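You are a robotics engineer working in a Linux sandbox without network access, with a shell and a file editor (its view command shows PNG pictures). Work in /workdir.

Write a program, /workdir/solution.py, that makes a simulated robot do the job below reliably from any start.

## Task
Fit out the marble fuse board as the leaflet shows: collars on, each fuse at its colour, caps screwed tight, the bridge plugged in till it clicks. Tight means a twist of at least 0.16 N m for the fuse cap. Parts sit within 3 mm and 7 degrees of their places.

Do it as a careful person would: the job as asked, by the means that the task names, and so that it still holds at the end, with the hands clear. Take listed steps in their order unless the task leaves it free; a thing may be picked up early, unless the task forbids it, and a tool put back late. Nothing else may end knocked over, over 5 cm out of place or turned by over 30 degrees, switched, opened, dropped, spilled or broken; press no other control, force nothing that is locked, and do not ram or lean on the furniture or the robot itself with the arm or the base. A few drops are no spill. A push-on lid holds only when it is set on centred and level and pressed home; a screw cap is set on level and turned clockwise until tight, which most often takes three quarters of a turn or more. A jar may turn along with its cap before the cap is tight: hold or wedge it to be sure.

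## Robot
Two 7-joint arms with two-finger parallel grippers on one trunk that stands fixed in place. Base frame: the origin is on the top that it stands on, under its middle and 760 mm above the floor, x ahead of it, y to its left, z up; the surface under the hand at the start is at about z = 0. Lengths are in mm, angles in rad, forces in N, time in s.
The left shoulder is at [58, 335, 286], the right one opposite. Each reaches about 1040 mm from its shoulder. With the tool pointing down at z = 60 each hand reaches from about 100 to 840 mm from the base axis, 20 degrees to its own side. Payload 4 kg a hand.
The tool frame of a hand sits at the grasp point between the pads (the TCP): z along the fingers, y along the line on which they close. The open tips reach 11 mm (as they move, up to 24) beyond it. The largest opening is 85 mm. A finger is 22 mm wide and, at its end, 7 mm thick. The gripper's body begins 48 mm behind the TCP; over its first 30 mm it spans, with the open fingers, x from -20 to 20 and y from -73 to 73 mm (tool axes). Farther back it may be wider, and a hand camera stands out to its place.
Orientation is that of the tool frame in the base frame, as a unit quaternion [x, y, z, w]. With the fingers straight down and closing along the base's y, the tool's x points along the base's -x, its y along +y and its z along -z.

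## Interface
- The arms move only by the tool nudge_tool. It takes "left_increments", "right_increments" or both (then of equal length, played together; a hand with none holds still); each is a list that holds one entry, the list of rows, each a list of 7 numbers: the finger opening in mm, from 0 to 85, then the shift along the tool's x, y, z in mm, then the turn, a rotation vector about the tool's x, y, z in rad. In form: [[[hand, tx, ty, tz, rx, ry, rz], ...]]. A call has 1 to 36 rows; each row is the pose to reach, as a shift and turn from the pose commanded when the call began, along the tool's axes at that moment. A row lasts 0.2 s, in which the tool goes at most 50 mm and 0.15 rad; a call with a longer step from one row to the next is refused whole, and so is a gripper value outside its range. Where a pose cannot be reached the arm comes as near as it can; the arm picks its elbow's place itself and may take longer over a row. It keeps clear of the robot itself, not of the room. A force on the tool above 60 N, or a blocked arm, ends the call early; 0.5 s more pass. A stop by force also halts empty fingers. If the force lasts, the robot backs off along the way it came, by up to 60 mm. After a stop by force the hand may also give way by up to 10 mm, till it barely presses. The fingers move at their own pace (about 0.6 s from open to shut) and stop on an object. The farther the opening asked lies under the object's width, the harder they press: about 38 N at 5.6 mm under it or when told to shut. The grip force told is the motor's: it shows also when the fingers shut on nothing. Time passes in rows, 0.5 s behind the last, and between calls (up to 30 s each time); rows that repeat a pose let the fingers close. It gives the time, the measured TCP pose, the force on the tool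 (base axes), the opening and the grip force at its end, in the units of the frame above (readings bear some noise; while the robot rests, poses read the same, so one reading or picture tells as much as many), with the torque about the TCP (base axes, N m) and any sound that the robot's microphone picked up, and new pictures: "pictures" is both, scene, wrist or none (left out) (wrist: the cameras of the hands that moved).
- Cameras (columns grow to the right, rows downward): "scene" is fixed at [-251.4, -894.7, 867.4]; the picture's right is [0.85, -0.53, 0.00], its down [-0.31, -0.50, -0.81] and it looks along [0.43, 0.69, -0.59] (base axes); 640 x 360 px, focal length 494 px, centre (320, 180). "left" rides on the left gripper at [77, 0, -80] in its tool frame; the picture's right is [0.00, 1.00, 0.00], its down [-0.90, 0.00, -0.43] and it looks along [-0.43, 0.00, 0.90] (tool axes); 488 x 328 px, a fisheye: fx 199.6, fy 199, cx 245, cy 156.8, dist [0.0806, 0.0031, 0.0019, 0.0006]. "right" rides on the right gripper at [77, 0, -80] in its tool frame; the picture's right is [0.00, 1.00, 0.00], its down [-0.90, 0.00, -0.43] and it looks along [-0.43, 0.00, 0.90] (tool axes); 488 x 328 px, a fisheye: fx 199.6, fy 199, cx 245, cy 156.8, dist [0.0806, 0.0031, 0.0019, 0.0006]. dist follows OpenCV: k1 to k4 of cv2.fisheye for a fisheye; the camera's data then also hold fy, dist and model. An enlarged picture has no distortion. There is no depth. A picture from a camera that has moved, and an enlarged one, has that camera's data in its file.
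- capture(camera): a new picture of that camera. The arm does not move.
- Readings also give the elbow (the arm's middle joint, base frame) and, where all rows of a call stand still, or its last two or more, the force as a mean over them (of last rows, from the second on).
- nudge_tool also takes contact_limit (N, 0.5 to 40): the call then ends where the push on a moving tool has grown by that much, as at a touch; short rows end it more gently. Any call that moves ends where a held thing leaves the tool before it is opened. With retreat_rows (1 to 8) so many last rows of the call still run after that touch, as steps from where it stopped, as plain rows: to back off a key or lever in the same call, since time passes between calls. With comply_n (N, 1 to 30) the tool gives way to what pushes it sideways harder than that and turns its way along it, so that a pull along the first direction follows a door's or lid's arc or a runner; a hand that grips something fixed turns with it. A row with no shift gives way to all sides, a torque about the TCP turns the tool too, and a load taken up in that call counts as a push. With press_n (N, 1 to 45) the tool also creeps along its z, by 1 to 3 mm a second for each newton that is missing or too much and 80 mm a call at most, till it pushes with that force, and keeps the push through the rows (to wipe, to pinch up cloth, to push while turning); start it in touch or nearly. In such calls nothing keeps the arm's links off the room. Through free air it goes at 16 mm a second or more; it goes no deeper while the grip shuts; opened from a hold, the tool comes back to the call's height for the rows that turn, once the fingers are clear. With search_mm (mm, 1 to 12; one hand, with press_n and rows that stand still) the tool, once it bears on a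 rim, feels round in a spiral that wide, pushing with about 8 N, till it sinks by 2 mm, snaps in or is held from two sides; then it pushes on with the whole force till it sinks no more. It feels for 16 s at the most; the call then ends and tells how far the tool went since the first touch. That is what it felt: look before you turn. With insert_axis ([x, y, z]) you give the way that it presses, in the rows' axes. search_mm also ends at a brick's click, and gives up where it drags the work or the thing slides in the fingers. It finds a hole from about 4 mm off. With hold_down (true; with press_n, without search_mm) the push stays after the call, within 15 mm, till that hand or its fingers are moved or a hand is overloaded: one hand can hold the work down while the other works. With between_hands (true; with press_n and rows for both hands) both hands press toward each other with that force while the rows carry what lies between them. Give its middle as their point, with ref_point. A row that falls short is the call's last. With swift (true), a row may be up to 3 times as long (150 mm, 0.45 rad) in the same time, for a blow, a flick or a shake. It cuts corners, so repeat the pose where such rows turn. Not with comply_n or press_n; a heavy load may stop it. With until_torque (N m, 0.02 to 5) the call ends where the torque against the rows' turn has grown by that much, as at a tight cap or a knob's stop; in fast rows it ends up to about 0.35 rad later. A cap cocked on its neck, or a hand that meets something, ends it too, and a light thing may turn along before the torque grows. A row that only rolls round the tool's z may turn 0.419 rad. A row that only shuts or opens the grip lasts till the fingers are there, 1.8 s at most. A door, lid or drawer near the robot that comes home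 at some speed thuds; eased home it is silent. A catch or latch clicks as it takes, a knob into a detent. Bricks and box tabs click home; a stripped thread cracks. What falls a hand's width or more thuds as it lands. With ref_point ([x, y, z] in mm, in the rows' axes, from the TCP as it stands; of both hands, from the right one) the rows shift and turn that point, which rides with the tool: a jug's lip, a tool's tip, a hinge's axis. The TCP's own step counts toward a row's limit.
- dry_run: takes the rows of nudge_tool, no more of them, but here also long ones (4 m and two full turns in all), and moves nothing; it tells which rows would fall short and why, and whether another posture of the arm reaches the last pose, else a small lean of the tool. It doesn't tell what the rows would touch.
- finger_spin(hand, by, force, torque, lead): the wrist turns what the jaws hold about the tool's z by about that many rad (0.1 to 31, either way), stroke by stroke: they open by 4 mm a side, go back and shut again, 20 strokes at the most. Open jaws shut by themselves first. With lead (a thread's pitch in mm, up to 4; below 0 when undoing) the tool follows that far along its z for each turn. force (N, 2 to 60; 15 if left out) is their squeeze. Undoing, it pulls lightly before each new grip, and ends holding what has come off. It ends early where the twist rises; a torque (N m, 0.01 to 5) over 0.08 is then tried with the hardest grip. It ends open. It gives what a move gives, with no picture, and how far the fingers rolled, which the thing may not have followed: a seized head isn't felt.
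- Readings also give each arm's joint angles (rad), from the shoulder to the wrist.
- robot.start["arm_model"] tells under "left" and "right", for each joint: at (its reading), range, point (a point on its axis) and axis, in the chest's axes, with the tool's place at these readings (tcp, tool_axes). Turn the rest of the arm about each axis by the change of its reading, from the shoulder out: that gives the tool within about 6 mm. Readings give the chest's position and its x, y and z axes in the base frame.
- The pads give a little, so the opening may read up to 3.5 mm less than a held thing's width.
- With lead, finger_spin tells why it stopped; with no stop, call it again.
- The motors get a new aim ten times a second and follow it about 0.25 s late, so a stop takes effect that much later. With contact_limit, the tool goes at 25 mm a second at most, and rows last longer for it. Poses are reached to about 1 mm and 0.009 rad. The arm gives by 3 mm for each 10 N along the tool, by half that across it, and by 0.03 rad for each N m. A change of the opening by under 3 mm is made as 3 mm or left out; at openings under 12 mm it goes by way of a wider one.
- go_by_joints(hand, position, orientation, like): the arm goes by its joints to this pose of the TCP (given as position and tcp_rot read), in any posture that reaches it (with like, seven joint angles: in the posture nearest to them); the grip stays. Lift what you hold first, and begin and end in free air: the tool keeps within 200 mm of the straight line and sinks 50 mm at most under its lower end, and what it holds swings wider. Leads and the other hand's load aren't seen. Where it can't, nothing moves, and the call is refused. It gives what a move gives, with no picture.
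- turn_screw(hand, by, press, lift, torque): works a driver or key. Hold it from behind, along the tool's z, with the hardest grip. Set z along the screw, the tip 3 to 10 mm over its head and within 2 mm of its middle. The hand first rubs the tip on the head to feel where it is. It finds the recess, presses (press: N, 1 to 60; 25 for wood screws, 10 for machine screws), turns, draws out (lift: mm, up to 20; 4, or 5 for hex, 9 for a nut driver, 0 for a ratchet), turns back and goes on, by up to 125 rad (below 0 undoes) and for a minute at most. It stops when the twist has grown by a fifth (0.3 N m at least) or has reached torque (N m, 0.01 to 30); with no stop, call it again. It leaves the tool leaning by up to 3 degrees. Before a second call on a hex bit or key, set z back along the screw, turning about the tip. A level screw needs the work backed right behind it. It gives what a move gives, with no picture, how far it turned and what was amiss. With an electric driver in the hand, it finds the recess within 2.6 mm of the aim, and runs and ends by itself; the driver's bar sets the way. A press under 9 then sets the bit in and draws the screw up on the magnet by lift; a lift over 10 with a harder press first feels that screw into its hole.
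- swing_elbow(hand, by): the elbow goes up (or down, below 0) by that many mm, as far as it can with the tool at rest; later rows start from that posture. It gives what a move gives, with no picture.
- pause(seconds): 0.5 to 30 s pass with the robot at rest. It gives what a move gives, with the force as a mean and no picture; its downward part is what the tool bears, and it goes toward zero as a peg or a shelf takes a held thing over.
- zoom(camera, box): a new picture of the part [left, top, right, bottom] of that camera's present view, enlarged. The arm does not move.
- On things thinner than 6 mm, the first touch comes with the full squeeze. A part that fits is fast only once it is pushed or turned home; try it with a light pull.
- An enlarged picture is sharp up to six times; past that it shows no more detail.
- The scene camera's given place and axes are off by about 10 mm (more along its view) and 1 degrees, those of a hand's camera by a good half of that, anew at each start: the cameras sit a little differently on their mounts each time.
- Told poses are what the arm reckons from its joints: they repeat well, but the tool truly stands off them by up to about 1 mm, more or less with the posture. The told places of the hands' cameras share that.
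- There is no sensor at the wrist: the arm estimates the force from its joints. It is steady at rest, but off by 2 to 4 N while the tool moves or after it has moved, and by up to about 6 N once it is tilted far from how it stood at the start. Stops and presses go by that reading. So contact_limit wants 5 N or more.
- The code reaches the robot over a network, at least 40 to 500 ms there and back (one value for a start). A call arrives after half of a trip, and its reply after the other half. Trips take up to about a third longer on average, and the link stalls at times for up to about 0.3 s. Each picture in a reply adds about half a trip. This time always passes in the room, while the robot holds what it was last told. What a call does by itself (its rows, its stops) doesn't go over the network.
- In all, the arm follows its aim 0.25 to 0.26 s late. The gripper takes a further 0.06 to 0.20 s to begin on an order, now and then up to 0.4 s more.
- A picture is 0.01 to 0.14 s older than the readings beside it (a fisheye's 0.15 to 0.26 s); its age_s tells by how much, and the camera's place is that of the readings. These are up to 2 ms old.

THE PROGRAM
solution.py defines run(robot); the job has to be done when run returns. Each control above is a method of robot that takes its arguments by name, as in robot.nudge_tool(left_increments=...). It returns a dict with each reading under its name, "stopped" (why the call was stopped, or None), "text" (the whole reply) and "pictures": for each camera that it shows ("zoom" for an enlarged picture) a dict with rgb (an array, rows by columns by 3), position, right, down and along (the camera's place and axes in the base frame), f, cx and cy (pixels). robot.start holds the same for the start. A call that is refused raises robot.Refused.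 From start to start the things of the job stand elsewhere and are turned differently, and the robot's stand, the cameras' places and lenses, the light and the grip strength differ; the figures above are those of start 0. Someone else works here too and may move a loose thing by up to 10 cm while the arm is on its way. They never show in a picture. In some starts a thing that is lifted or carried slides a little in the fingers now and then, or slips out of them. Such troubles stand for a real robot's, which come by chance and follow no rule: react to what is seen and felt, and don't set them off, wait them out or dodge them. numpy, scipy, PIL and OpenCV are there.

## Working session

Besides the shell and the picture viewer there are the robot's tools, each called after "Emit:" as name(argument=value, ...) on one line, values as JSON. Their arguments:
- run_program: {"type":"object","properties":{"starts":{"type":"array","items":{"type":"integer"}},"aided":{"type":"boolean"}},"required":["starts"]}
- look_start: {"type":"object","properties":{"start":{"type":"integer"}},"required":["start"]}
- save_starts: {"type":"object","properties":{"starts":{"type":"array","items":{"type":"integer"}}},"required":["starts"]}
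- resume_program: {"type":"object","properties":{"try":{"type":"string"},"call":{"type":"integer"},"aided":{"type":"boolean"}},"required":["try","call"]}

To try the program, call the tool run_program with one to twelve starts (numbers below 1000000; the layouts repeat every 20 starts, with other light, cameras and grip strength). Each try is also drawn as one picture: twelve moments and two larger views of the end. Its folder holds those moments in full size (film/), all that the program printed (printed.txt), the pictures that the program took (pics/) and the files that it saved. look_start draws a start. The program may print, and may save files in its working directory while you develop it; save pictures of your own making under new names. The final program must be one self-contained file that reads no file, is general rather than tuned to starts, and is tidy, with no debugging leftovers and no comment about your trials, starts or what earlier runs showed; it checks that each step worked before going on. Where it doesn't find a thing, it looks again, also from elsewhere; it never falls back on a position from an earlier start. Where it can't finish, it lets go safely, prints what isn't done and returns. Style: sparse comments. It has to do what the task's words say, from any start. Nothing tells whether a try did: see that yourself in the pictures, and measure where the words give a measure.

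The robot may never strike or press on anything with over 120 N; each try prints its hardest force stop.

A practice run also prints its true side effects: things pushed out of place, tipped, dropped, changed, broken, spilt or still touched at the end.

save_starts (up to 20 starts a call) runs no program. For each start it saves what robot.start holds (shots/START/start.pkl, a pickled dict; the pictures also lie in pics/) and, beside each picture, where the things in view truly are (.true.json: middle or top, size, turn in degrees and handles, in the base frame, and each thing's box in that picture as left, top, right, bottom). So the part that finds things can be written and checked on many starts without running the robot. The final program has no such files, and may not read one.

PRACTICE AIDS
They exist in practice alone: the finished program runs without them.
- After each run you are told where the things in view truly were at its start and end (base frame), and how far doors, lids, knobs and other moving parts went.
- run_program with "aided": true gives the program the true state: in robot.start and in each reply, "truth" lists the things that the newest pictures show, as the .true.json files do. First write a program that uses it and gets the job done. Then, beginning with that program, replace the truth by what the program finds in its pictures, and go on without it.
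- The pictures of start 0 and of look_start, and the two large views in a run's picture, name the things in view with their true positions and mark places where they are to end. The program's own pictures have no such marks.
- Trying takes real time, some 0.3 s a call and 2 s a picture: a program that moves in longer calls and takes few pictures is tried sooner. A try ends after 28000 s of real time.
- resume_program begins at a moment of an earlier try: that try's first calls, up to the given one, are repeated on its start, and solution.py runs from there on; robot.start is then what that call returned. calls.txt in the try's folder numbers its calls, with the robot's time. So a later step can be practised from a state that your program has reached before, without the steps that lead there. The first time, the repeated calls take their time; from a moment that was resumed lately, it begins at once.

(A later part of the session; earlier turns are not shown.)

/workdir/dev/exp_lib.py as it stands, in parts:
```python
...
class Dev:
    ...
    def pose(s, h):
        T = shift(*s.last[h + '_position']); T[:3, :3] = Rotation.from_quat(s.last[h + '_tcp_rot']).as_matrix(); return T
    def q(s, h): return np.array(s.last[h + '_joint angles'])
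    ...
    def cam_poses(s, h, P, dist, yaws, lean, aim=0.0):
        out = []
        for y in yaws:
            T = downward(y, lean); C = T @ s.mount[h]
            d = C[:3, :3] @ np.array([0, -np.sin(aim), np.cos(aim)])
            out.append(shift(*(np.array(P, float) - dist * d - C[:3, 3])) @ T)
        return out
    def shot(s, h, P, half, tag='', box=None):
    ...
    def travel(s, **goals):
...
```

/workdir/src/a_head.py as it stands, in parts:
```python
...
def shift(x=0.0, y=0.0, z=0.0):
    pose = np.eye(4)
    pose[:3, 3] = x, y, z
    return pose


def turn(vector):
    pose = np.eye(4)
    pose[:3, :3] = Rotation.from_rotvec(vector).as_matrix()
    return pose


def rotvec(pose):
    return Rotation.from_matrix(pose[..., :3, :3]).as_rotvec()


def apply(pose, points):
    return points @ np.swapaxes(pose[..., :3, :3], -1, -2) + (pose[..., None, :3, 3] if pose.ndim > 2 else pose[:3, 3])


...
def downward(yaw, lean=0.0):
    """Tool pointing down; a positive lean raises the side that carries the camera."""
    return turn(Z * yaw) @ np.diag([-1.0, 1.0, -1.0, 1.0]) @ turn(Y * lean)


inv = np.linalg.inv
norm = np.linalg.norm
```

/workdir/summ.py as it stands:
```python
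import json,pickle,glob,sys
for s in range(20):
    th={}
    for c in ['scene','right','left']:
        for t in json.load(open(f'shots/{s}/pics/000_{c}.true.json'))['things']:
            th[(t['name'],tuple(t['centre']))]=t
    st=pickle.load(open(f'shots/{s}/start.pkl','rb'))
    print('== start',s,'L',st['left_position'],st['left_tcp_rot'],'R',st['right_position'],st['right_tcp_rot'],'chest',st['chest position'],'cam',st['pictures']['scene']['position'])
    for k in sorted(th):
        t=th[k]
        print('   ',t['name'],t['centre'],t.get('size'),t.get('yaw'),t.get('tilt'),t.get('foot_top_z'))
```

View /workdir/pics/m.png

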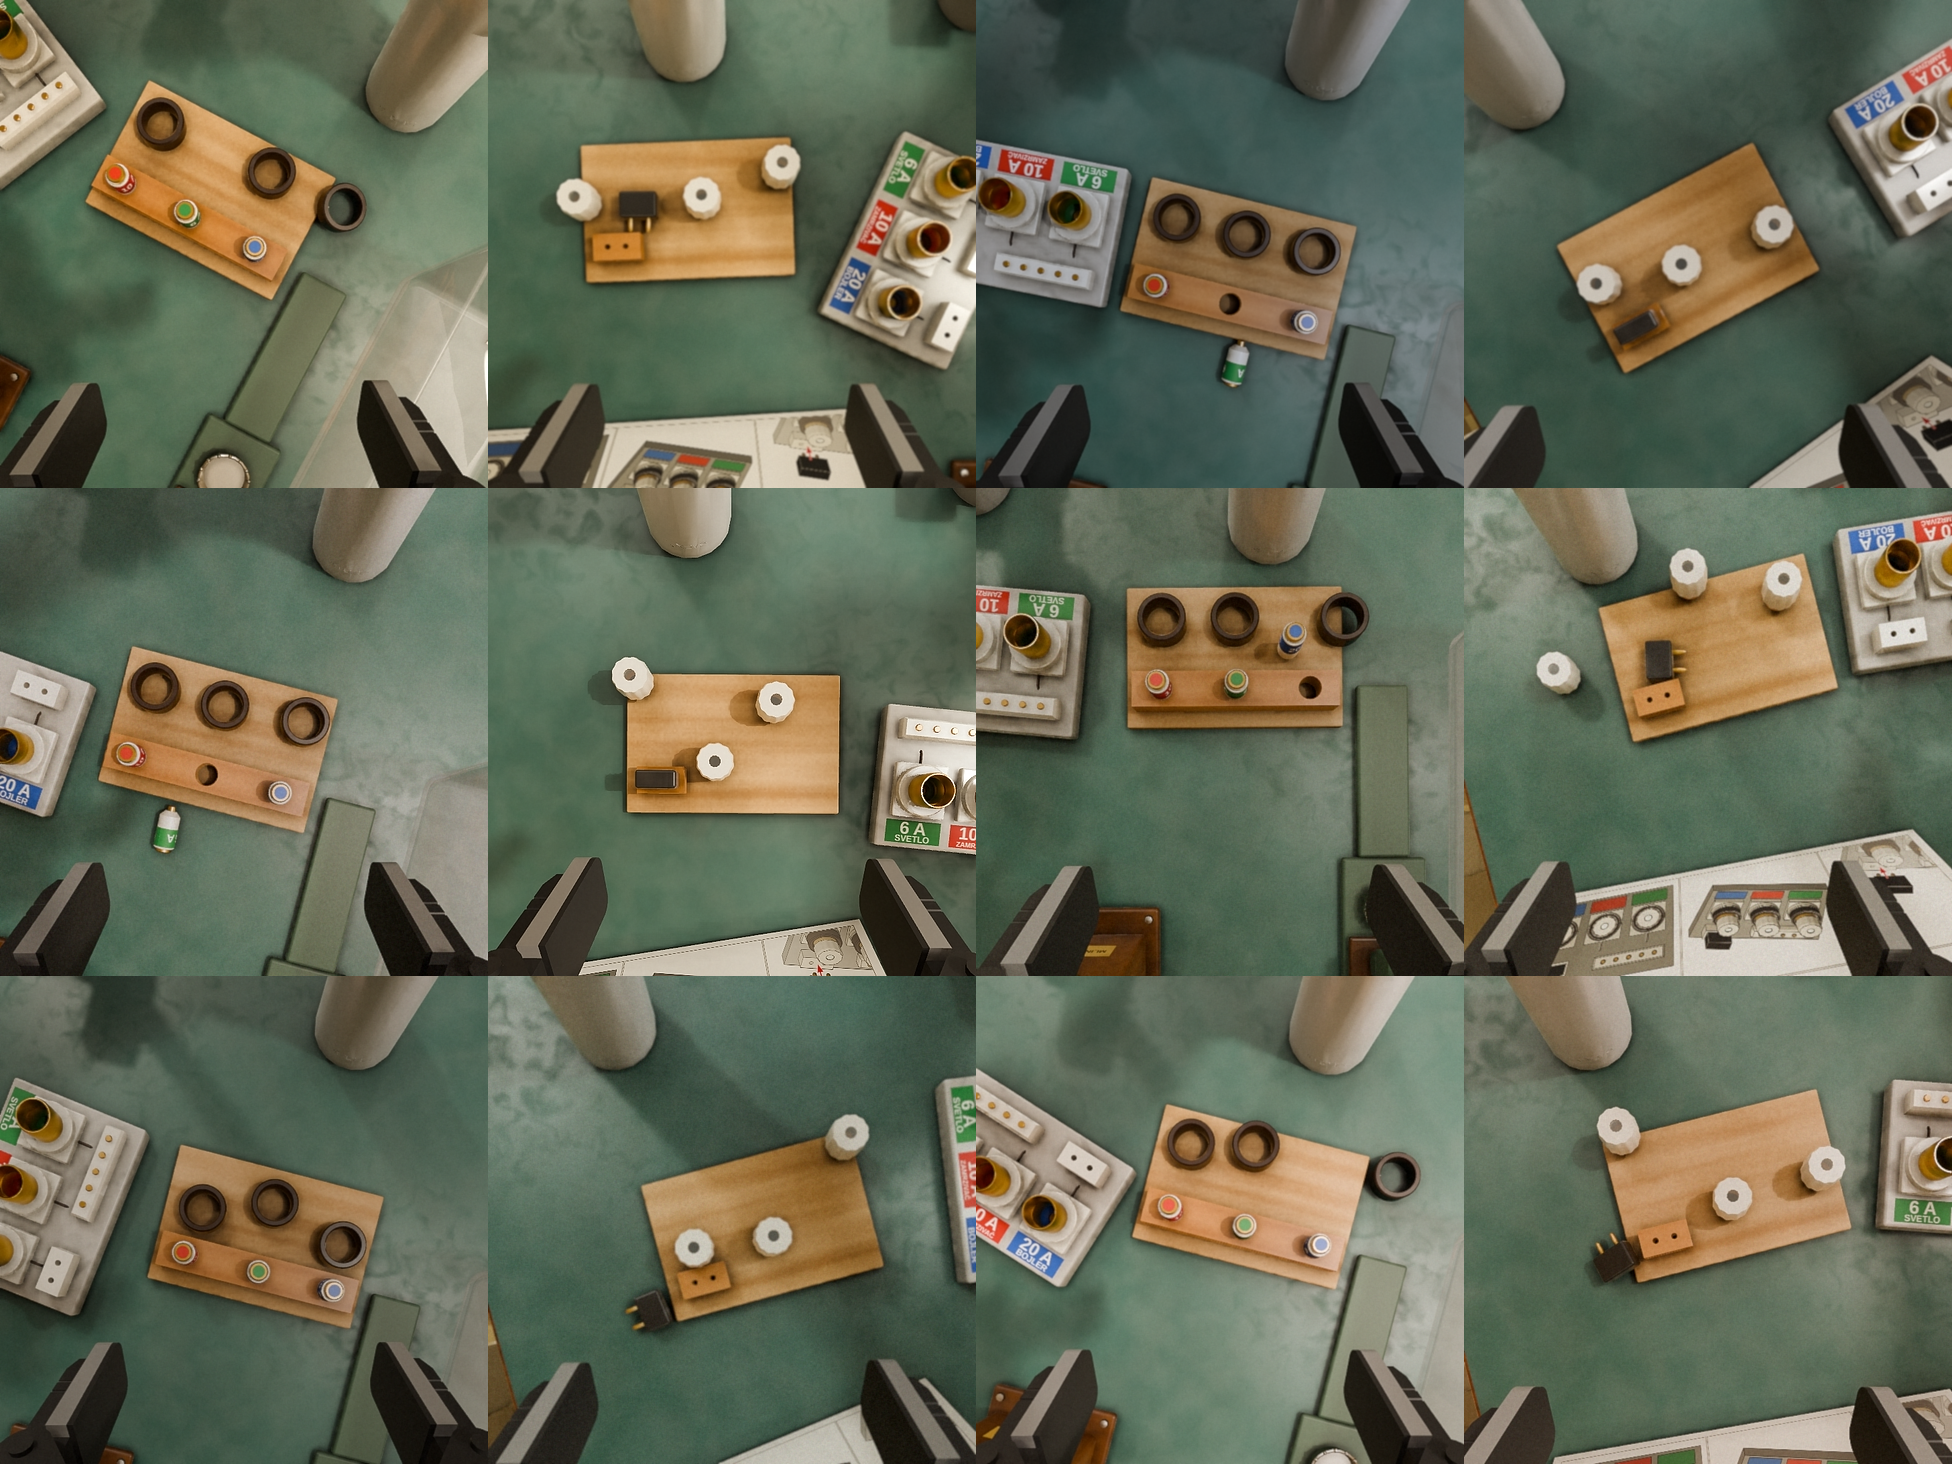

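View /workdir/pics/m2.png

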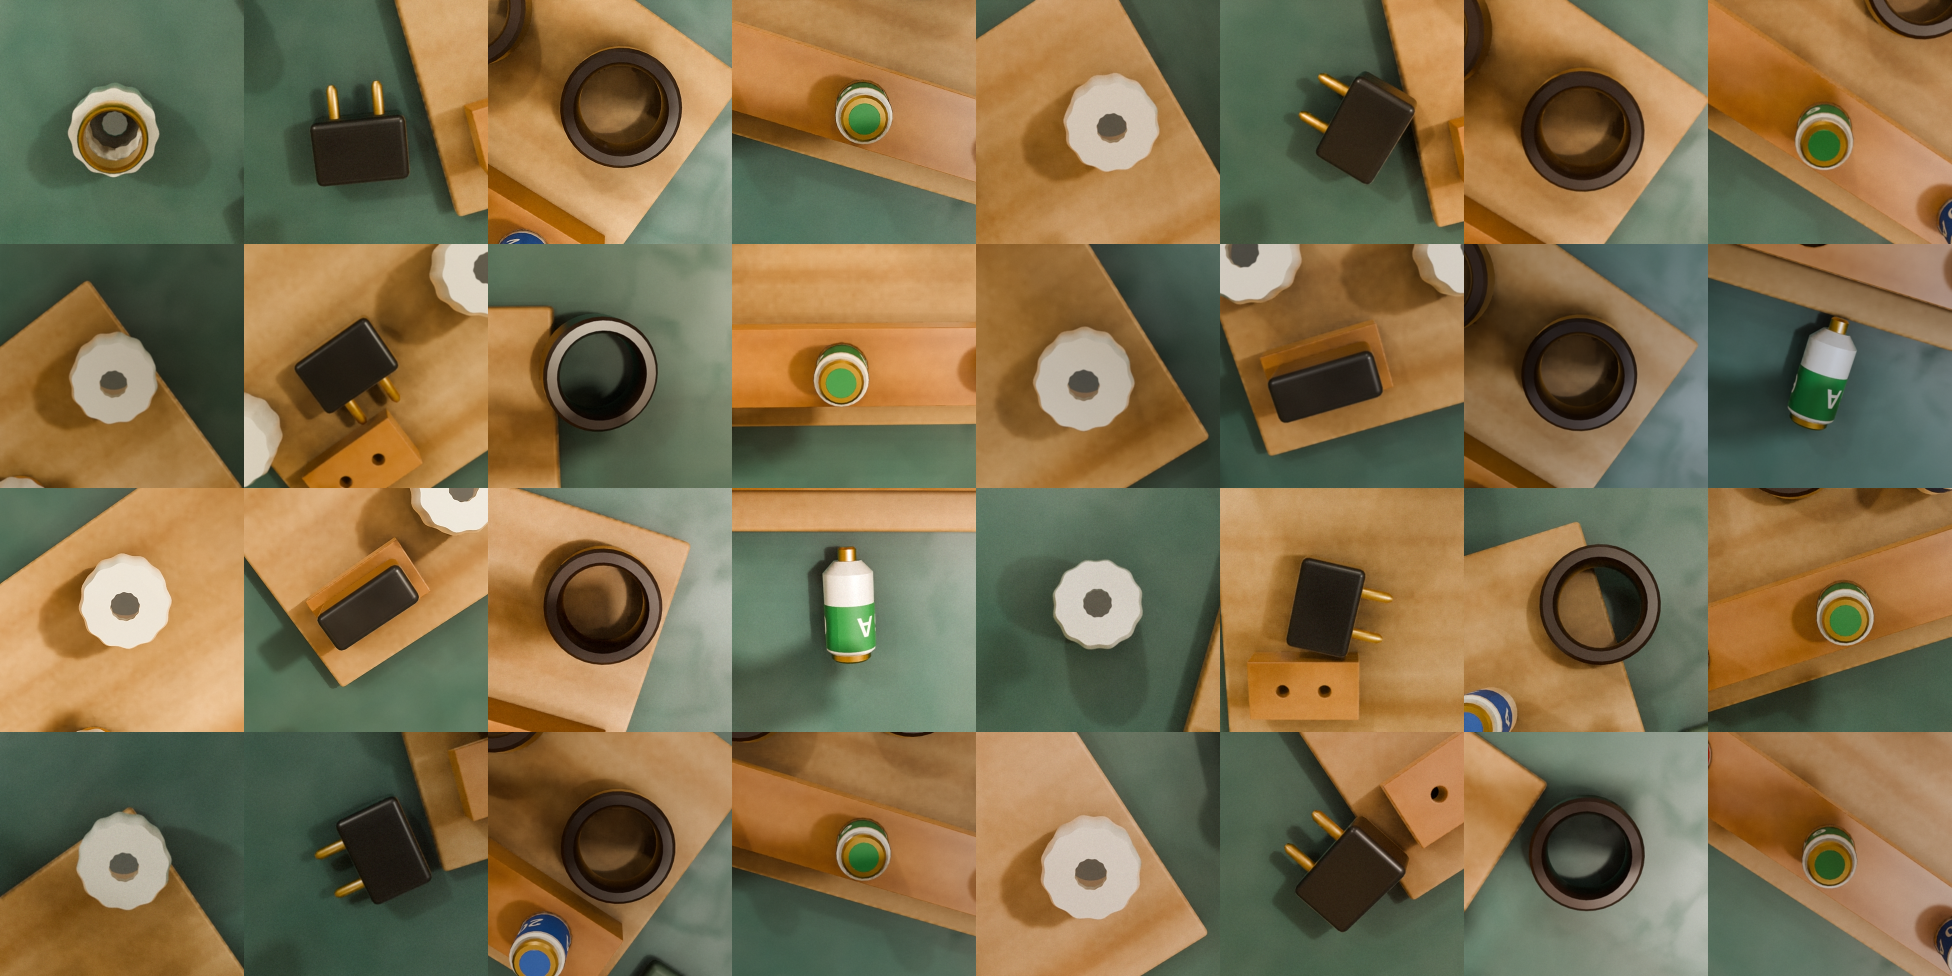

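```bash
cd /workdir && python3 summ.py | awk '/== start (15|0|11) /{p=1} /== start (16|1|12) /{p=0} p' | cut -c1-170; cat runs/007_start23/log.txt | head -20; ls runs/007_start23 | head -50 | tr '\n' ' '; python3 - <<'EOF'
import pickle
st=pickle.load(open('/workdir/shots/15/start.pkl','rb'))
print(st.keys()); print(st['arm_model']['left'])
EOF
```

```text
== start 0 L [475.4, 263.1, 296.5] [0.0, 1.0, 0.0, 0.0] R [368.0, -78.9, 353.3] [0.0, 1.0, 0.001, 0.001] chest [0.1, -0.1, 285.8] cam [-251.4 -894.7  867.4]
    blue fuse [300.0, 365.0, 35.0] [22.0, 22.0, 50.0] -90.0 0 [10.0, 60.0]
    coffee mill crank [600.0, 36.0, 237.0] None None None None
    fuse board leaflet [584.0, -157.0, 133.0] [420.0, 193.0, 265.0] -89.0 0 [0.0, 265.0]
    fuse cap [188.0, -328.0, 28.0] [38.0, 38.0, 36.0] -70.0 0 [10.0, 46.0]
    fuse cap [225.0, -230.0, 28.0] [38.0, 38.0, 36.0] -90.0 0 [10.0, 46.0]
    fuse cap [282.0, -205.0, 28.0] [38.0, 38.0, 36.0] 88.0 0 [10.0, 46.0]
    fuse rack [260.0, 290.0, 16.0] [230.0, 150.0, 32.0] -90.0 0 [0.0, 32.0]
    green fuse [300.0, 290.0, 35.0] [22.0, 22.0, 50.0] -90.0 0 [10.0, 60.0]
    marble fuse board [257.0, 17.0, 30.0] [214.0, 150.0, 60.0] -87.0 0 [0.0, 60.0]
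    nutcracker [463.0, 448.0, 29.0] [90.0, 345.0, 58.0] -90.0 0 [0.0, 59.0]
    nutcracker lever [603.0, 448.0, 200.0] None None None None
    red fuse [300.0, 215.0, 35.0] [22.0, 22.0, 50.0] -90.0 0 [10.0, 60.0]
    socket collar [209.0, 183.0, 19.0] [50.0, 50.0, 18.0] -104.0 0 [10.0, 28.0]
    socket collar [225.0, 290.0, 19.0] [50.0, 50.0, 18.0] -90.0 0 [10.0, 28.0]
    socket collar [225.0, 365.0, 19.0] [50.0, 50.0, 18.0] -90.0 0 [10.0, 28.0]
    two pin bridge [304.0, -374.0, 9.0] [40.0, 18.0, 42.0] -139.0 90 [0.0, 18.0]
== start 11 L [471.5, 270.6, 321.4] [0.0, 1.0, 0.001, 0.0] R [424.6, -176.5, 352.7] [0.0, 1.0, 0.0, 0.0] chest [0.1, 0.2, 285.8] cam [-383.9 1080.7 1271.4]
    blue fuse [350.0, 315.0, 35.0] [22.0, 22.0, 50.0] -90.0 0 [10.0, 60.0]
    cap board [310.0, -280.0, 13.0] [230.0, 150.0, 26.0] -90.0 0 [0.0, 26.0]
    coffee mill crank [650.0, -14.0, 237.0] None None None None
    fuse cap [261.0, -175.0, 28.0] [38.0, 38.0, 36.0] -111.0 0 [10.0, 46.0]
    fuse cap [276.0, -264.0, 28.0] [38.0, 38.0, 36.0] -52.0 0 [10.0, 46.0]
    fuse cap [278.0, -336.0, 28.0] [38.0, 38.0, 36.0] 35.0 0 [10.0, 46.0]
    fuse rack [310.0, 240.0, 16.0] [230.0, 150.0, 32.0] -90.0 0 [0.0, 32.0]
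    green fuse [350.0, 240.0, 35.0] [22.0, 22.0, 50.0] -90.0 0 [10.0, 60.0]
    marble fuse board [350.0, -16.0, 30.0] [214.0, 150.0, 60.0] 98.0 0 [0.0, 60.0]
    nutcracker [513.0, 398.0, 29.0] [90.0, 345.0, 58.0] -90.0 0 [0.0, 59.0]
    nutcracker lever [652.0, 398.0, 200.0] None None None None
    red fuse [350.0, 165.0, 35.0] [22.0, 22.0, 50.0] -90.0 0 [10.0, 60.0]
    socket collar [275.0, 165.0, 19.0] [50.0, 50.0, 18.0] -90.0 0 [10.0, 28.0]
    socket collar [275.0, 240.0, 19.0] [50.0, 50.0, 18.0] -90.0 0 [10.0, 28.0]
    socket collar [288.0, 343.0, 19.0] [50.0, 50.0, 18.0] -57.0 0 [10.0, 28.0]
    two pin bridge [295.0, -436.0, 9.0] [40.0, 18.0, 42.0] 23.0 90 [0.0, 18.0]
== start 15 L [519.8, 245.2, 259.6] [0.003, 1.0, -0.001, -0.001] R [437.6, -139.6, 312.4] [0.0, 1.0, 0.001, 0.001] chest [0.1, -0.2, 286.0] cam [-695.2 -963.4 1132.8]
    blue fuse [350.0, 315.0, 35.0] [22.0, 22.0, 50.0] -90.0 0 [10.0, 60.0]
    coffee mill crank [650.0, -14.0, 237.0] None None None None
    fuse board leaflet [622.0, -330.0, 133.0] [420.0, 193.0, 265.0] -101.0 0 [0.0, 265.0]
    fuse cap [251.0, -313.0, 28.0] [38.0, 38.0, 36.0] -131.0 0 [10.0, 46.0]
    fuse cap [281.0, -391.0, 28.0] [38.0, 38.0, 36.0] 25.0 0 [10.0, 46.0]
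    fuse cap [325.0, -230.0, 28.0] [38.0, 38.0, 36.0] 177.0 0 [10.0, 46.0]
    fuse rack [310.0, 240.0, 16.0] [230.0, 150.0, 32.0] -90.0 0 [0.0, 32.0]
    green fuse [350.0, 240.0, 35.0] [22.0, 22.0, 50.0] -90.0 0 [10.0, 60.0]
    marble fuse board [341.0, -18.0, 30.0] [214.0, 150.0, 60.0] -76.0 0 [0.0, 60.0]
    nutcracker [513.0, 398.0, 29.0] [90.0, 345.0, 58.0] -90.0 0 [0.0, 59.0]
    nutcracker lever [653.0, 398.0, 200.0] None None None None
    red fuse [350.0, 165.0, 35.0] [22.0, 22.0, 50.0] -90.0 0 [10.0, 60.0]
    socket collar [267.0, 158.0, 19.0] [50.0, 50.0, 18.0] -81.0 0 [10.0, 28.0]
    socket collar [275.0, 240.0, 19.0] [50.0, 50.0, 18.0] -90.0 0 [10.0, 28.0]
    socket collar [275.0, 315.0, 19.0] [50.0, 50.0, 18.0] -90.0 0 [10.0, 28.0]
    two pin bridge [348.0, -372.0, 33.0] [40.0, 18.0, 42.0] -93.0 0 [12.0, 54.0]
travel left [394. 288. 295.] rows 4 dt 1.6 err [ 0.2  0.4 -0. ] 0.007 sw 0.3 0.28 q [-0.332  0.45  -0.527  1.48   0.031  1.665  2.69 ]
travel right [ 395. -281.  295.] rows 4 dt 1.6 err [-0.4  0.1 -0.4] 0.005 sw -0.55 -0.59 q [-0.466  0.597 -0.972  1.438  0.272  1.745  2.623]
travel right [405. -17. 172.] rows 8 dt 6.5 err [-0.5 -0.2  2. ] 0.007 sw -0.55 -0.65 q [ 0.183  0.838 -0.855  1.375  0.372  1.37   2.122]
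travel right [357. -27. 171.] rows 9 dt 2.8 err [-0.2 -1.1 -1. ] 0.01 sw -0.55 -0.28 q [ 0.417  0.476 -0.536  1.785  0.297  0.953  0.958]
travel right [ 287. -249.  126.] rows 6 dt 3.2 err [-0.2  0.9 -0. ] 0.01 sw -0.3 -0.32 q [-0.48   0.386 -0.806  2.271  0.171  0.737  2.107]
travel right [ 366. -366.  131.] rows 4 dt 2.5 err [ 0.1  0.1 -0.4] 0.005 sw -0.3 -0.37 q [-0.73   0.503 -0.726  2.03   0.279  0.915  2.386]
travel right [ 371. -348.  225.] rows 3 dt 2.4 err [-0.3 -0.5  0.3] 0.004 sw -0.3 -0.41 q [-0.698  0.529 -0.756  1.7    0.126  1.435  2.545]
travel left [402.  -2. 171.] rows 8 dt 2.4 err [1.1 0.6 1.4] 0.012 sw 0.3 0.37 q [ 0.328  0.714 -0.513  1.422  0.073  1.237  2.056]
travel left [357.  -7. 171.] rows 7 dt 2.4 err [-0.7 -0.   0.5] 0.006 sw 0.3 0.14 q [ 0.681  0.485 -0.234  1.71   0.131  0.956  1.075]
travel left [290. 331. 117.] rows 9 dt 3.2 err [ 1.3 -0.4 -0. ] 0.004 sw 0.3 0.21 q [-0.499  0.351 -0.529  2.279  0.155  0.754  2.697]
travel left [436. 211. 109.] rows 5 dt 2.8 err [-0.7  1.2 -0.1] 0.006 sw 0.3 0.36 q [-0.098  0.665 -0.552  1.759  0.305  1.012  2.562]
calls.txt film film.png log.txt pics printed.txt scene018.pkl shot001.pkl shot002.pkl shot003.pkl shot004.pkl shot005.pkl shot006.pkl shot007.pkl shot008.pkl shot009.pkl shot010.pkl shot011.pkl shot012.pkl shot013.pkl shot014.pkl shot015.pkl shot016.pkl shot017.pkl shot019.pkl shot020.pkl shot021.pkl shot022.pkl shot023.pkl shot024.pkl shot025.pkl solution.py dict_keys(['stopped', 'text', 't', 'left_position', 'left_tcp_rot', 'left_force', 'left_torque', 'left_width', 'left_gripper_force', 'left_joint angles', 'left_elbow', 'right_position', 'right_tcp_rot', 'right_force', 'right_torque', 'right_width', 'right_gripper_force', 'right_joint angles', 'right_elbow', 'chest position', 'chest axes', 'pictures',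 'arm_model'])
{'at': [-0.48764, 0.73583, -1.26379, 1.45683, 0.69813, 1.45299, 2.36911], 'range': [[-3.05433, 3.05433], [-2.19911, 2.19911], [-3.05433, 3.05433], [0.03491, 2.53073], [-3.05433, 3.05433], [-2.04204, 2.04204], [-3.05433, 3.05433]], 'point': [[60.0, 330.0, -128.3], [57.5, 334.7, 0.0], [179.2, 406.5, 156.0], [300.9, 468.9, 316.0], [445.4, 319.9, 295.7], [520.2, 246.0, 283.2], [519.9, 245.6, 115.8]], 'axis': [[0.0, 0.0, -1.0], [-0.4686, 0.8834, 0.0], [0.5929, 0.3145, 0.7413], [0.4826, 0.5981, -0.6398], [0.7079, -0.6966, -0.1173], [0.7012, 0.7129, -0.0019], [-0.0012, -0.0015, -1.0]], 'slides': [False, False, False, False, False, False, False], 'tcp': [519.7, 245.4, -26.3], 'tool_axes': [[-1.0, 0.0047, 0.0011], [0.0047, 1.0, -0.0015], [-0.0012, -0.0015, -1.0]]}
```

Emit:
save_starts(starts=[35,55,75])

```text
shots/35: start.pkl, pics/000_scene.true.json, pics/000_right.true.json, pics/000_left.true.json
shots/55: start.pkl, pics/000_scene.true.json, pics/000_right.true.json, pics/000_left.true.json
shots/75: start.pkl, pics/000_scene.true.json, pics/000_right.true.json, pics/000_left.true.json
```

```bash
cd /workdir && python3 - <<'EOF'
import pickle
for s in (15,35,55,75):
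    st=pickle.load(open(f'/workdir/shots/{s}/start.pkl','rb'))
    print(s,st['pictures']['left']['f'],st['pictures']['scene']['position'],st['left_position'])
EOF
cat > dev/exp_phys.py <<'EOF'

import sys, os
def reach(w): return 11 + np.sqrt(57.15**2 - (37.6 - (85 - w) / 2)**2) - 43.04
def line(g, h, T, step=30, w=None, hold=0, **kw):
    if w is not None: g.grip[h] = w
    D = inv(g.pose(h)) @ T; v = rotvec(D); n = int(max(1, np.ceil(norm(D[:3, 3]) / step), np.ceil(norm(v) / 0.13)))
    rows = [[g.grip[h], *(D[:3, 3] * k / n), *(v * k / n)] for k in list(range(1, n + 1)) + [n] * hold]
    t0 = g.last['t']
    g.last = g.r.nudge_tool(**{h + '_increments': [rows]}, **kw)
    E = g.pose(h)[:3, 3] - T[:3, 3]
    print('  line', h, kw, 'pos', g.pose(h)[:3, 3].round(1), 'err', E.round(1), 'F', g.last[h + '_force'], 'T', g.last[h + '_torque'], 'w', g.last[h + '_width'], g.last[h + '_gripper_force'], 'dt', round(g.last['t'] - t0, 1), g.last['stopped'])
    extra = [l for l in g.last['text'].split('\n') if not l.startswith(('left_', 'right_', 'chest', 't:'))]
    if extra: print('     TEXT', extra)
def grip(g, h, w):
    g.grip[h] = w
    g.last = g.r.nudge_tool(**{h + '_increments': [[[w, 0, 0, 0, 0, 0, 0]]]})
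    print('  grip', h, w, '->', g.last[h + '_width'], g.last[h + '_gripper_force'], 'F', g.last[h + '_force'], g.last['t'])
def still(g, h, n, **kw):
    t0 = g.last['t']
    g.last = g.r.nudge_tool(**{h + '_increments': [[[g.grip[h], 0, 0, 0, 0, 0, 0]] * n]}, **kw)
    print('  still', kw, 'pos', g.pose(h)[:3, 3].round(1), 'F', g.last[h + '_force'], 'T', g.last[h + '_torque'], 'dt', round(g.last['t'] - t0, 1), g.last['stopped'])
    print('     TEXT', [l for l in g.last['text'].split('\n') if not l.startswith(('left_', 'right_', 'chest', 't:'))])
def show(r, P):
    for t in r['truth']:
        if 'size' in t and norm(np.array(t['centre'][:2]) - P[:2]) < 30 and t['size'][0] < 60: print('    truth', t['name'], t['centre'], t['yaw'], t['tilt'], t['foot_top_z'])
def run(robot):
    sys.stdout = open('log.txt', 'w', buffering=1)
    print(os.getcwd())
    g = Dev(robot)
    f = robot.start['pictures']['scene']['position']
    var = int(np.argmin([norm(np.array(f) - k) for k in KEYS]))
    off = np.array([0, 1.5, 3, 0][var]) * X; lean = [0, 0.3, 0, 0][var]
    print('variant', var)
    th = {}
    def note(r):
        for t in r['truth']: th[(t['name'], tuple(t['centre']))] = t
    note(robot.start)
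    B = [t for k, t in th.items() if k[0] == 'marble fuse board'][0]
    BP = shift(*B['centre'][:2], 0) @ turn(Z * np.radians(B['yaw']))
    socks = [apply(BP, np.array([x, -16., 0])) for x in (-69, 0, 69)]
    def pick(h, t, tip, d, opening, yaws=(0, 0.3, -0.3), squeeze=0):
        c = np.array(t['centre'])
        g.grip[h] = opening
        Ts = [shift(c[0], c[1], tip + 11 * np.sin(lean)) @ downward(y, lean) @ shift(0, 0, -reach(d) - 80) for y in yaws]
        g.travel(**{h: Ts})
        T = Ts[int(np.argmin([norm(rotvec(inv(T) @ g.pose(h))) for T in Ts]))]
        r = g.shot(h, c, 60, 'near ' + t['name'])
        n = min([u for u in r['truth'] if u['name'] == t['name']], key=lambda u: norm(np.array(u['centre']) - c))
        if norm(np.array(n['centre']) - c) > 1: print('MOVED', c, n['centre'])
        T = shift(*(np.array(n['centre']) - c)) @ T
        line(g, h, T @ shift(0, 0, 60))
        line(g, h, T @ shift(0, 0, 80), step=10)
        grip(g, h, squeeze)
        grasp = inv(g.pose(h)) @ shift(*n['centre'])
        line(g, h, shift(0, 0, 90) @ g.pose(h))
        return inv(T @ shift(0, 0, 80)) @ shift(*n['centre'])
    def over(h, grasp, P, z, name, yaws=(0, 0.3, -0.3, 0.6, -0.6)):
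        Ts = [shift(P[0], P[1], z) @ turn(Z * y) @ inv(grasp) for y in yaws]
        g.travel(**{h: Ts})
        T = Ts[int(np.argmin([norm(rotvec(inv(T) @ g.pose(h))) for T in Ts]))]
        line(g, h, T)
        show(g.shot(h, np.array([P[0], P[1], z - 15]), 75, 'over ' + name), P)
        return T
    def leave(h, P, w, name):
        grip(g, h, w)
        line(g, h, g.pose(h) @ shift(0, 0, -80))
        show(g.shot(h, np.array([P[0], P[1], 50]), 75, 'placed ' + name), P)
    h = 'left'
    for t, S in zip([t for k, t in th.items() if k[0] == 'socket collar'], socks):
        print('COLLAR', t['centre'], S.round(1))
        G = pick(h, t, 14, 50, 66)
        T = over(h, G, S + off, 60 + 9 + 10, 'collar')
        line(g, h, shift(0, 0, -45) @ T, step=10, contact_limit=8)
        if var == 2 and g.pose(h)[2, 3] > T[2, 3] - 20:
            still(g, h, 3, press_n=10, search_mm=5)
        show(g.shot(h, np.array([*S[:2], 50]), 75, 'down collar'), S)
        leave(h, S, 60, 'collar')
    for col, S in zip(('green', 'red', 'blue'), socks):
        t = [t for k, t in th.items() if k[0] == col + ' fuse'][0]
        print('FUSE', t['centre'], S.round(1))
        G = pick(h, t, 45, 22, 40)
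        T = over(h, G, S + off, 60 + 25 + 8, 'fuse')
        line(g, h, shift(0, 0, -45) @ T, step=10, contact_limit=8)
        show(g.shot(h, np.array([*S[:2], 70]), 75, 'down fuse'), S)
        leave(h, S, 34, 'fuse')
    g.shot(h, np.array(B['centre']), 130, 'board done')
    g.travel(left=g.cam_poses('left', (340, 330, 0), 330, [0, 0.3, -0.3], 0.44))
    h = 'right'
    for n, (t, S) in enumerate(zip([t for k, t in th.items() if k[0] == 'fuse cap'], socks)):
        print('CAP', t['centre'], S.round(1))
        G = pick(h, t, 28, 38, 54)
        T = over(h, G, S + off, 82 + 18 + 6, 'cap')
        line(g, h, shift(0, 0, -40) @ T, step=10, contact_limit=8)
        if var == 2 and n: still(g, h, 3, press_n=10, search_mm=5)
        r = g.shot(h, np.array([*S[:2], 70]), 75, 'down cap'); show(r, S)
        if lean:
            leave(h, S, 52, 'cap')
            top = [u for u in r['truth'] if u['name'] == 'fuse cap' and norm(np.array(u['centre'][:2]) - S[:2]) < 20][0]['foot_top_z'][1]
            T = shift(S[0], S[1], top - 18 + reach(38)) @ downward(0)
            line(g, h, T @ shift(0, 0, -40)); line(g, h, T, step=10); grip(g, h, 0)
        if var == 3:
            for k in range(6):
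                g.last = robot.nudge_tool(right_increments=[[[0, 0, 0, 0, 0, 0, 0.2 * j] for j in range(1, 11)]], press_n=5, until_torque=0.25)
                print('  turn', g.pose(h)[:3, 3], g.q(h)[6], g.last['right_force'], g.last['right_torque'], g.last['t'], g.last['stopped'])
                show(g.shot(h, np.array([*S[:2], 70]), 75, 'turn cap'), S)
                if g.last['stopped']: break
                grip(g, h, 50); line(g, h, g.pose(h) @ turn(-2 * Z)); grip(g, h, 0)
        else:
            for k in range(3):
                t0 = g.last['t']
                g.last = robot.finger_spin(hand=h, by=12, force=[25, 25, 40][n], torque=[0.25, 0.35, 0.5][n], lead=[2, 3, 2][n])
                print('  spin', g.pose(h)[:3, 3], g.q(h)[6], g.last['right_force'], g.last['right_torque'], g.last['right_width'], round(g.last['t'] - t0, 1), g.last['stopped'])
                text = [l for l in g.last['text'].split('\n') if not l.startswith(('left_', 'right_', 'chest', 't:'))]
                print('     TEXT', text, [k for k in g.last if k not in robot.start])
                g.grip[h] = 50
                show(g.shot(h, np.array([*S[:2], 70]), 75, 'turn cap'), S)
                if g.last['stopped'] or 'twist' in ' '.join(text): break
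        leave(h, S, 52, 'cap')
    t = [t for k, t in th.items() if k[0] == 'two pin bridge'][0]
    S = apply(BP, np.array([69., 48, 0]))
    print('BRIDGE', t['centre'], S.round(1))
    y = np.radians(t['yaw']); y = y + np.pi * (y < 0)
    G = pick(h, t, 38, 18, 36, yaws=[y])
    by = np.radians(B['yaw'] - t['yaw'])
    T = over(h, G, S + off * 0.7, 40 + 21 + 8, 'bridge', yaws=[by, by + np.pi])
    line(g, h, shift(0, 0, -22) @ T, step=10, contact_limit=8)
    show(g.shot(h, np.array([*S[:2], 50]), 75, 'down bridge'), S)
    if var in (1, 2):
        still(g, h, 3, press_n=15, search_mm=4, insert_axis=(-g.pose(h)[2, :3]).tolist())
    for p in (15, 25, 35, 45):
        still(g, h, 6, press_n=p, insert_axis=(-g.pose(h)[2, :3]).tolist())
        show(g.shot(h, np.array([*S[:2], 50]), 75, 'press bridge'), S)
        if 'click' in g.last['text']: break
    leave(h, S, 36, 'bridge')
    g.travel(right=g.cam_poses('right', B['centre'], 240, [0, 0.3, -0.3], 0.3, 0.15))
    r = g.shot(h, np.array(B['centre']), 130, 'board done')
    for t in r['truth']: print(t)
EOF
python3 - <<'EOF'
import pickle
K=[list(map(float,pickle.load(open(f'/workdir/shots/{s}/start.pkl','rb'))['pictures']['scene']['position'])) for s in (15,35,55,75)]
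s=''.join(open('/workdir/'+f).read() for f in ('src/a_head.py','src/d_arm.py','dev/exp_lib.py','dev/exp_phys.py'))+f'\nKEYS={K}\n'
open('/workdir/solution.py','w').write(s)
EOF
python3 -c "import solution"
```

```text
15 199.6 [-695.2 -963.4 1132.8] [519.8, 245.2, 259.6]
35 199.6 [ 86.9 424.1 934. ] [484.2, 248.0, 254.7]
55 199.6 [-370.3 -794.4  934.6] [428.4, 167.1, 299.8]
75 199.6 [ -90.3 -705.  1183.7] [473.1, 268.0, 343.0]
```

Emit:
run_program(starts=[15,35,55,75], aided=true)

```text
start 15: the program ran to its end; ended at 244 s after 159 calls; force stops 3, the hardest at 78 N; side effects: none; picture: runs/009_start15/film.png
truly, at the start (base frame, mm): marble fuse board middle [341.0, -18.0, 30.0], turned -76.0 degrees; socket collar middle [275.0, 315.0, 19.0], turned -90.0 degrees; green fuse middle [350.0, 240.0, 35.0], turned -90.0 degrees; socket collar middle [275.0, 240.0, 19.0], turned -90.0 degrees; red fuse middle [350.0, 165.0, 35.0], turned -90.0 degrees; socket collar middle [267.0, 158.0, 19.0], turned -81.0 degrees; blue fuse middle [350.0, 315.0, 35.0], turned -90.0 degrees; two pin bridge middle [348.0, -372.0, 33.0], turned -93.0 degrees; fuse cap middle [325.0, -230.0, 28.0], turned 177.0 degrees; fuse cap middle [251.0, -313.0, 28.0], turned -131.0 degrees; fuse cap middle [281.0, -391.0, 28.0], turned 25.0 degrees; nutcracker lever middle [653.0, 398.0, 200.0], turned to 100.0 degrees (shut 0.0, open 100.0); coffee mill crank middle [650.0, -14.0, 237.0], turned to 0.0 degrees (shut 0.0, open 360.0); nutcracker middle [513.0, 398.0, 29.0], turned -90.0 degrees; fuse rack middle [310.0, 240.0, 16.0], turned -90.0 degrees; fuse board leaflet middle [622.0, -330.0, 133.0], turned -101.0 degrees
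truly, at the end (base frame, mm): marble fuse board middle [219.0, 252.0, 55.0], turned -93.0 degrees; socket collar middle [273.0, 316.0, 19.0], turned -90.0 degrees; green fuse middle [304.0, 75.0, 18.0], turned -164.0 degrees; socket collar middle [264.0, 254.0, 22.0], turned -92.0 degrees; red fuse middle [327.0, -22.0, 25.0], turned -79.0 degrees; socket collar middle [200.0, 236.0, 12.0], turned -97.0 degrees; blue fuse middle [346.0, -135.0, 18.0], turned -165.0 degrees; two pin bridge middle [364.0, -84.0, 9.0], turned -76.0 degrees; fuse cap middle [300.0, 90.0, 18.0], turned -164.0 degrees; fuse cap middle [250.0, -313.0, 28.0], turned -131.0 degrees; fuse cap middle [349.0, -146.0, 18.0], turned 15.0 degrees; fuse rack middle [311.0, 241.0, 16.0], turned -90.0 degrees; coffee mill crank middle [650.0, -14.0, 237.0], turned to 0.0 degrees (shut 0.0, open 360.0); nutcracker lever middle [653.0, 398.0, 200.0], turned to 100.0 degrees (shut 0.0, open 100.0); nutcracker middle [513.0, 398.0, 29.0], turned -90.0 degrees; crisper box middle [475.0, 556.0, 86.0], turned -90.0 degrees
truly, parts that move: nutcracker lever turns from 0 (shut) to 100 (open) degrees: 100 at the start, 100 to 100 on the way, 100 at the end; coffee mill crank turns from 0 (shut) to 360 (open) degrees: 0 at the start, 0 to 0 on the way, 0 at the end

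start 35: the program ran to its end; ended at 523 s after 186 calls; force stops 0; side effects: none; picture: runs/009_start35/film.png
truly, at the start (base frame, mm): marble fuse board middle [341.0, -18.0, 30.0], turned -76.0 degrees; socket collar middle [275.0, 315.0, 19.0], turned -90.0 degrees; green fuse middle [350.0, 240.0, 35.0], turned -90.0 degrees; socket collar middle [275.0, 240.0, 19.0], turned -90.0 degrees; red fuse middle [350.0, 165.0, 35.0], turned -90.0 degrees; socket collar middle [267.0, 158.0, 19.0], turned -81.0 degrees; blue fuse middle [350.0, 315.0, 35.0], turned -90.0 degrees; two pin bridge middle [348.0, -372.0, 33.0], turned -93.0 degrees; fuse cap middle [325.0, -230.0, 28.0], turned 177.0 degrees; fuse cap middle [251.0, -313.0, 28.0], turned -131.0 degrees; fuse cap middle [281.0, -391.0, 28.0], turned 25.0 degrees; nutcracker lever middle [653.0, 398.0, 200.0], turned to 100.0 degrees (shut 0.0, open 100.0); coffee mill crank middle [650.0, -14.0, 237.0], turned to 0.0 degrees (shut 0.0, open 360.0); fuse rack middle [310.0, 240.0, 16.0], turned -90.0 degrees; nutcracker middle [513.0, 398.0, 29.0], turned -90.0 degrees; fuse board leaflet middle [622.0, -330.0, 133.0], turned -101.0 degrees
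truly, at the end (base frame, mm): marble fuse board middle [341.0, -18.0, 30.0], turned -76.0 degrees; socket collar middle [311.0, 45.0, 45.0], turned -73.0 degrees; green fuse middle [312.0, 45.0, 53.0], turned -76.0 degrees; socket collar middle [327.0, -22.0, 45.0], turned -73.0 degrees; red fuse middle [328.0, -21.0, 53.0], turned -72.0 degrees; socket collar middle [344.0, -88.0, 45.0], turned -65.0 degrees; blue fuse middle [345.0, -87.0, 53.0], turned -73.0 degrees; two pin bridge middle [405.0, -70.0, 45.0], turned -76.0 degrees; fuse cap middle [311.0, 44.0, 66.0], turned 175.0 degrees; fuse cap middle [328.0, -21.0, 66.0], turned -96.0 degrees; fuse cap middle [344.0, -87.0, 66.0], turned 46.0 degrees; fuse rack middle [310.0, 240.0, 16.0], turned -90.0 degrees; coffee mill crank middle [650.0, -14.0, 237.0], turned to 0.0 degrees (shut 0.0, open 360.0); nutcracker lever middle [653.0, 398.0, 200.0], turned to 100.0 degrees (shut 0.0, open 100.0); crisper box middle [475.0, 556.0, 86.0], turned -90.0 degrees; nutcracker middle [513.0, 398.0, 29.0], turned -90.0 degrees
truly, parts that move: nutcracker lever turns from 0 (shut) to 100 (open) degrees: 100 at the start, 100 to 100 on the way, 100 at the end; coffee mill crank turns from 0 (shut) to 360 (open) degrees: 0 at the start, 0 to 0 on the way, 0 at the end

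start 55: the program ran to its end; ended at 429 s after 166 calls; force stops 3, the hardest at 86 N; side effects: none; picture: runs/009_start55/film.png
truly, at the start (base frame, mm): marble fuse board middle [341.0, -18.0, 30.0], turned -76.0 degrees; socket collar middle [275.0, 315.0, 19.0], turned -90.0 degrees; green fuse middle [350.0, 240.0, 35.0], turned -90.0 degrees; socket collar middle [275.0, 240.0, 19.0], turned -90.0 degrees; red fuse middle [350.0, 165.0, 35.0], turned -90.0 degrees; socket collar middle [267.0, 158.0, 19.0], turned -81.0 degrees; blue fuse middle [350.0, 315.0, 35.0], turned -90.0 degrees; two pin bridge middle [348.0, -372.0, 33.0], turned -93.0 degrees; fuse cap middle [325.0, -230.0, 28.0], turned 177.0 degrees; fuse cap middle [251.0, -313.0, 28.0], turned -131.0 degrees; fuse cap middle [281.0, -390.0, 28.0], turned 25.0 degrees; coffee mill crank middle [650.0, -14.0, 237.0], turned to 0.0 degrees (shut 0.0, open 360.0); fuse rack middle [310.0, 240.0, 16.0], turned -90.0 degrees; nutcracker lever middle [652.0, 398.0, 200.0], turned to 100.0 degrees (shut 0.0, open 100.0); fuse board leaflet middle [623.0, -330.0, 133.0], turned -101.0 degrees; cap board middle [312.0, -295.0, 13.0], turned -93.0 degrees
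truly, at the end (base frame, mm): marble fuse board middle [247.0, 168.0, 58.0], turned -81.0 degrees; socket collar middle [275.0, 315.0, 19.0], turned -90.0 degrees; green fuse middle [287.0, 3.0, 18.0], turned 64.0 degrees; socket collar middle [272.0, 239.0, 19.0], turned -87.0 degrees; red fuse middle [331.0, -21.0, 25.0], turned -101.0 degrees; socket collar middle [265.0, 156.0, 19.0], turned -78.0 degrees; blue fuse middle [370.0, -53.0, 11.0], turned -41.0 degrees; two pin bridge middle [446.0, -63.0, 9.0], turned -76.0 degrees; fuse cap middle [276.0, 8.0, 18.0], turned 63.0 degrees; fuse cap middle [251.0, -313.0, 28.0], turned -131.0 degrees; fuse cap middle [343.0, -91.0, 18.0], turned 121.0 degrees; fuse rack middle [310.0, 239.0, 16.0], turned -90.0 degrees; coffee mill crank middle [650.0, -14.0, 237.0], turned to 0.0 degrees (shut 0.0, open 360.0); nutcracker lever middle [652.0, 398.0, 200.0], turned to 100.0 degrees (shut 0.0, open 100.0); crisper box middle [475.0, 556.0, 86.0], turned -90.0 degrees; nutcracker middle [513.0, 398.0, 29.0], turned -90.0 degrees
truly, parts that move: coffee mill crank turns from 0 (shut) to 360 (open) degrees: 0 at the start, 0 to 0 on the way, 0 at the end; nutcracker lever turns from 0 (shut) to 100 (open) degrees: 100 at the start, 100 to 100 on the way, 100 at the end

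start 75: the program ran to its end; ended at 369 s after 203 calls; force stops 0; side effects: none; picture: runs/009_start75/film.png
truly, at the start (base frame, mm): marble fuse board middle [341.0, -18.0, 30.0], turned -76.0 degrees; socket collar middle [275.0, 315.0, 19.0], turned -90.0 degrees; green fuse middle [350.0, 240.0, 35.0], turned -90.0 degrees; socket collar middle [275.0, 240.0, 19.0], turned -90.0 degrees; red fuse middle [350.0, 165.0, 35.0], turned -90.0 degrees; socket collar middle [267.0, 158.0, 19.0], turned -81.0 degrees; blue fuse middle [350.0, 315.0, 35.0], turned -90.0 degrees; two pin bridge middle [348.0, -372.0, 33.0], turned -93.0 degrees; fuse cap middle [325.0, -230.0, 28.0], turned 177.0 degrees; fuse cap middle [251.0, -313.0, 28.0], turned -131.0 degrees; fuse cap middle [281.0, -391.0, 28.0], turned 25.0 degrees; nutcracker lever middle [653.0, 398.0, 200.0], turned to 100.0 degrees (shut 0.0, open 100.0); coffee mill crank middle [650.0, -14.0, 237.0], turned to 0.0 degrees (shut 0.0, open 360.0); fuse board leaflet middle [622.0, -330.0, 133.0], turned -101.0 degrees; cap board middle [312.0, -295.0, 13.0], turned -93.0 degrees; fuse rack middle [310.0, 240.0, 16.0], turned -90.0 degrees
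truly, at the end (base frame, mm): marble fuse board middle [341.0, -18.0, 30.0], turned -75.0 degrees; socket collar middle [275.0, 315.0, 19.0], turned -90.0 degrees; green fuse middle [309.0, 44.0, 53.0], turned -87.0 degrees; socket collar middle [327.0, -22.0, 45.0], turned -90.0 degrees; red fuse middle [327.0, -21.0, 53.0], turned -36.0 degrees; socket collar middle [344.0, -87.0, 45.0], turned -80.0 degrees; blue fuse middle [346.0, -87.0, 53.0], turned -133.0 degrees; two pin bridge middle [405.0, -71.0, 59.0], turned -76.0 degrees; fuse cap middle [309.0, 44.0, 73.0], turned -169.0 degrees; fuse cap middle [251.0, -313.0, 28.0], turned -131.0 degrees; fuse cap middle [345.0, -87.0, 77.0], turned -115.0 degrees; fuse rack middle [310.0, 240.0, 16.0], turned -90.0 degrees; coffee mill crank middle [650.0, -14.0, 237.0], turned to 0.0 degrees (shut 0.0, open 360.0); nutcracker lever middle [653.0, 398.0, 200.0], turned to 100.0 degrees (shut 0.0, open 100.0); crisper box middle [475.0, 556.0, 86.0], turned -90.0 degrees; nutcracker middle [513.0, 398.0, 29.0], turned -90.0 degrees
truly, parts that move: nutcracker lever turns from 0 (shut) to 100 (open) degrees: 100 at the start, 100 to 100 on the way, 100 at the end; coffee mill crank turns from 0 (shut) to 360 (open) degrees: 0 at the start, 0 to 0 on the way, 0 at the end
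```

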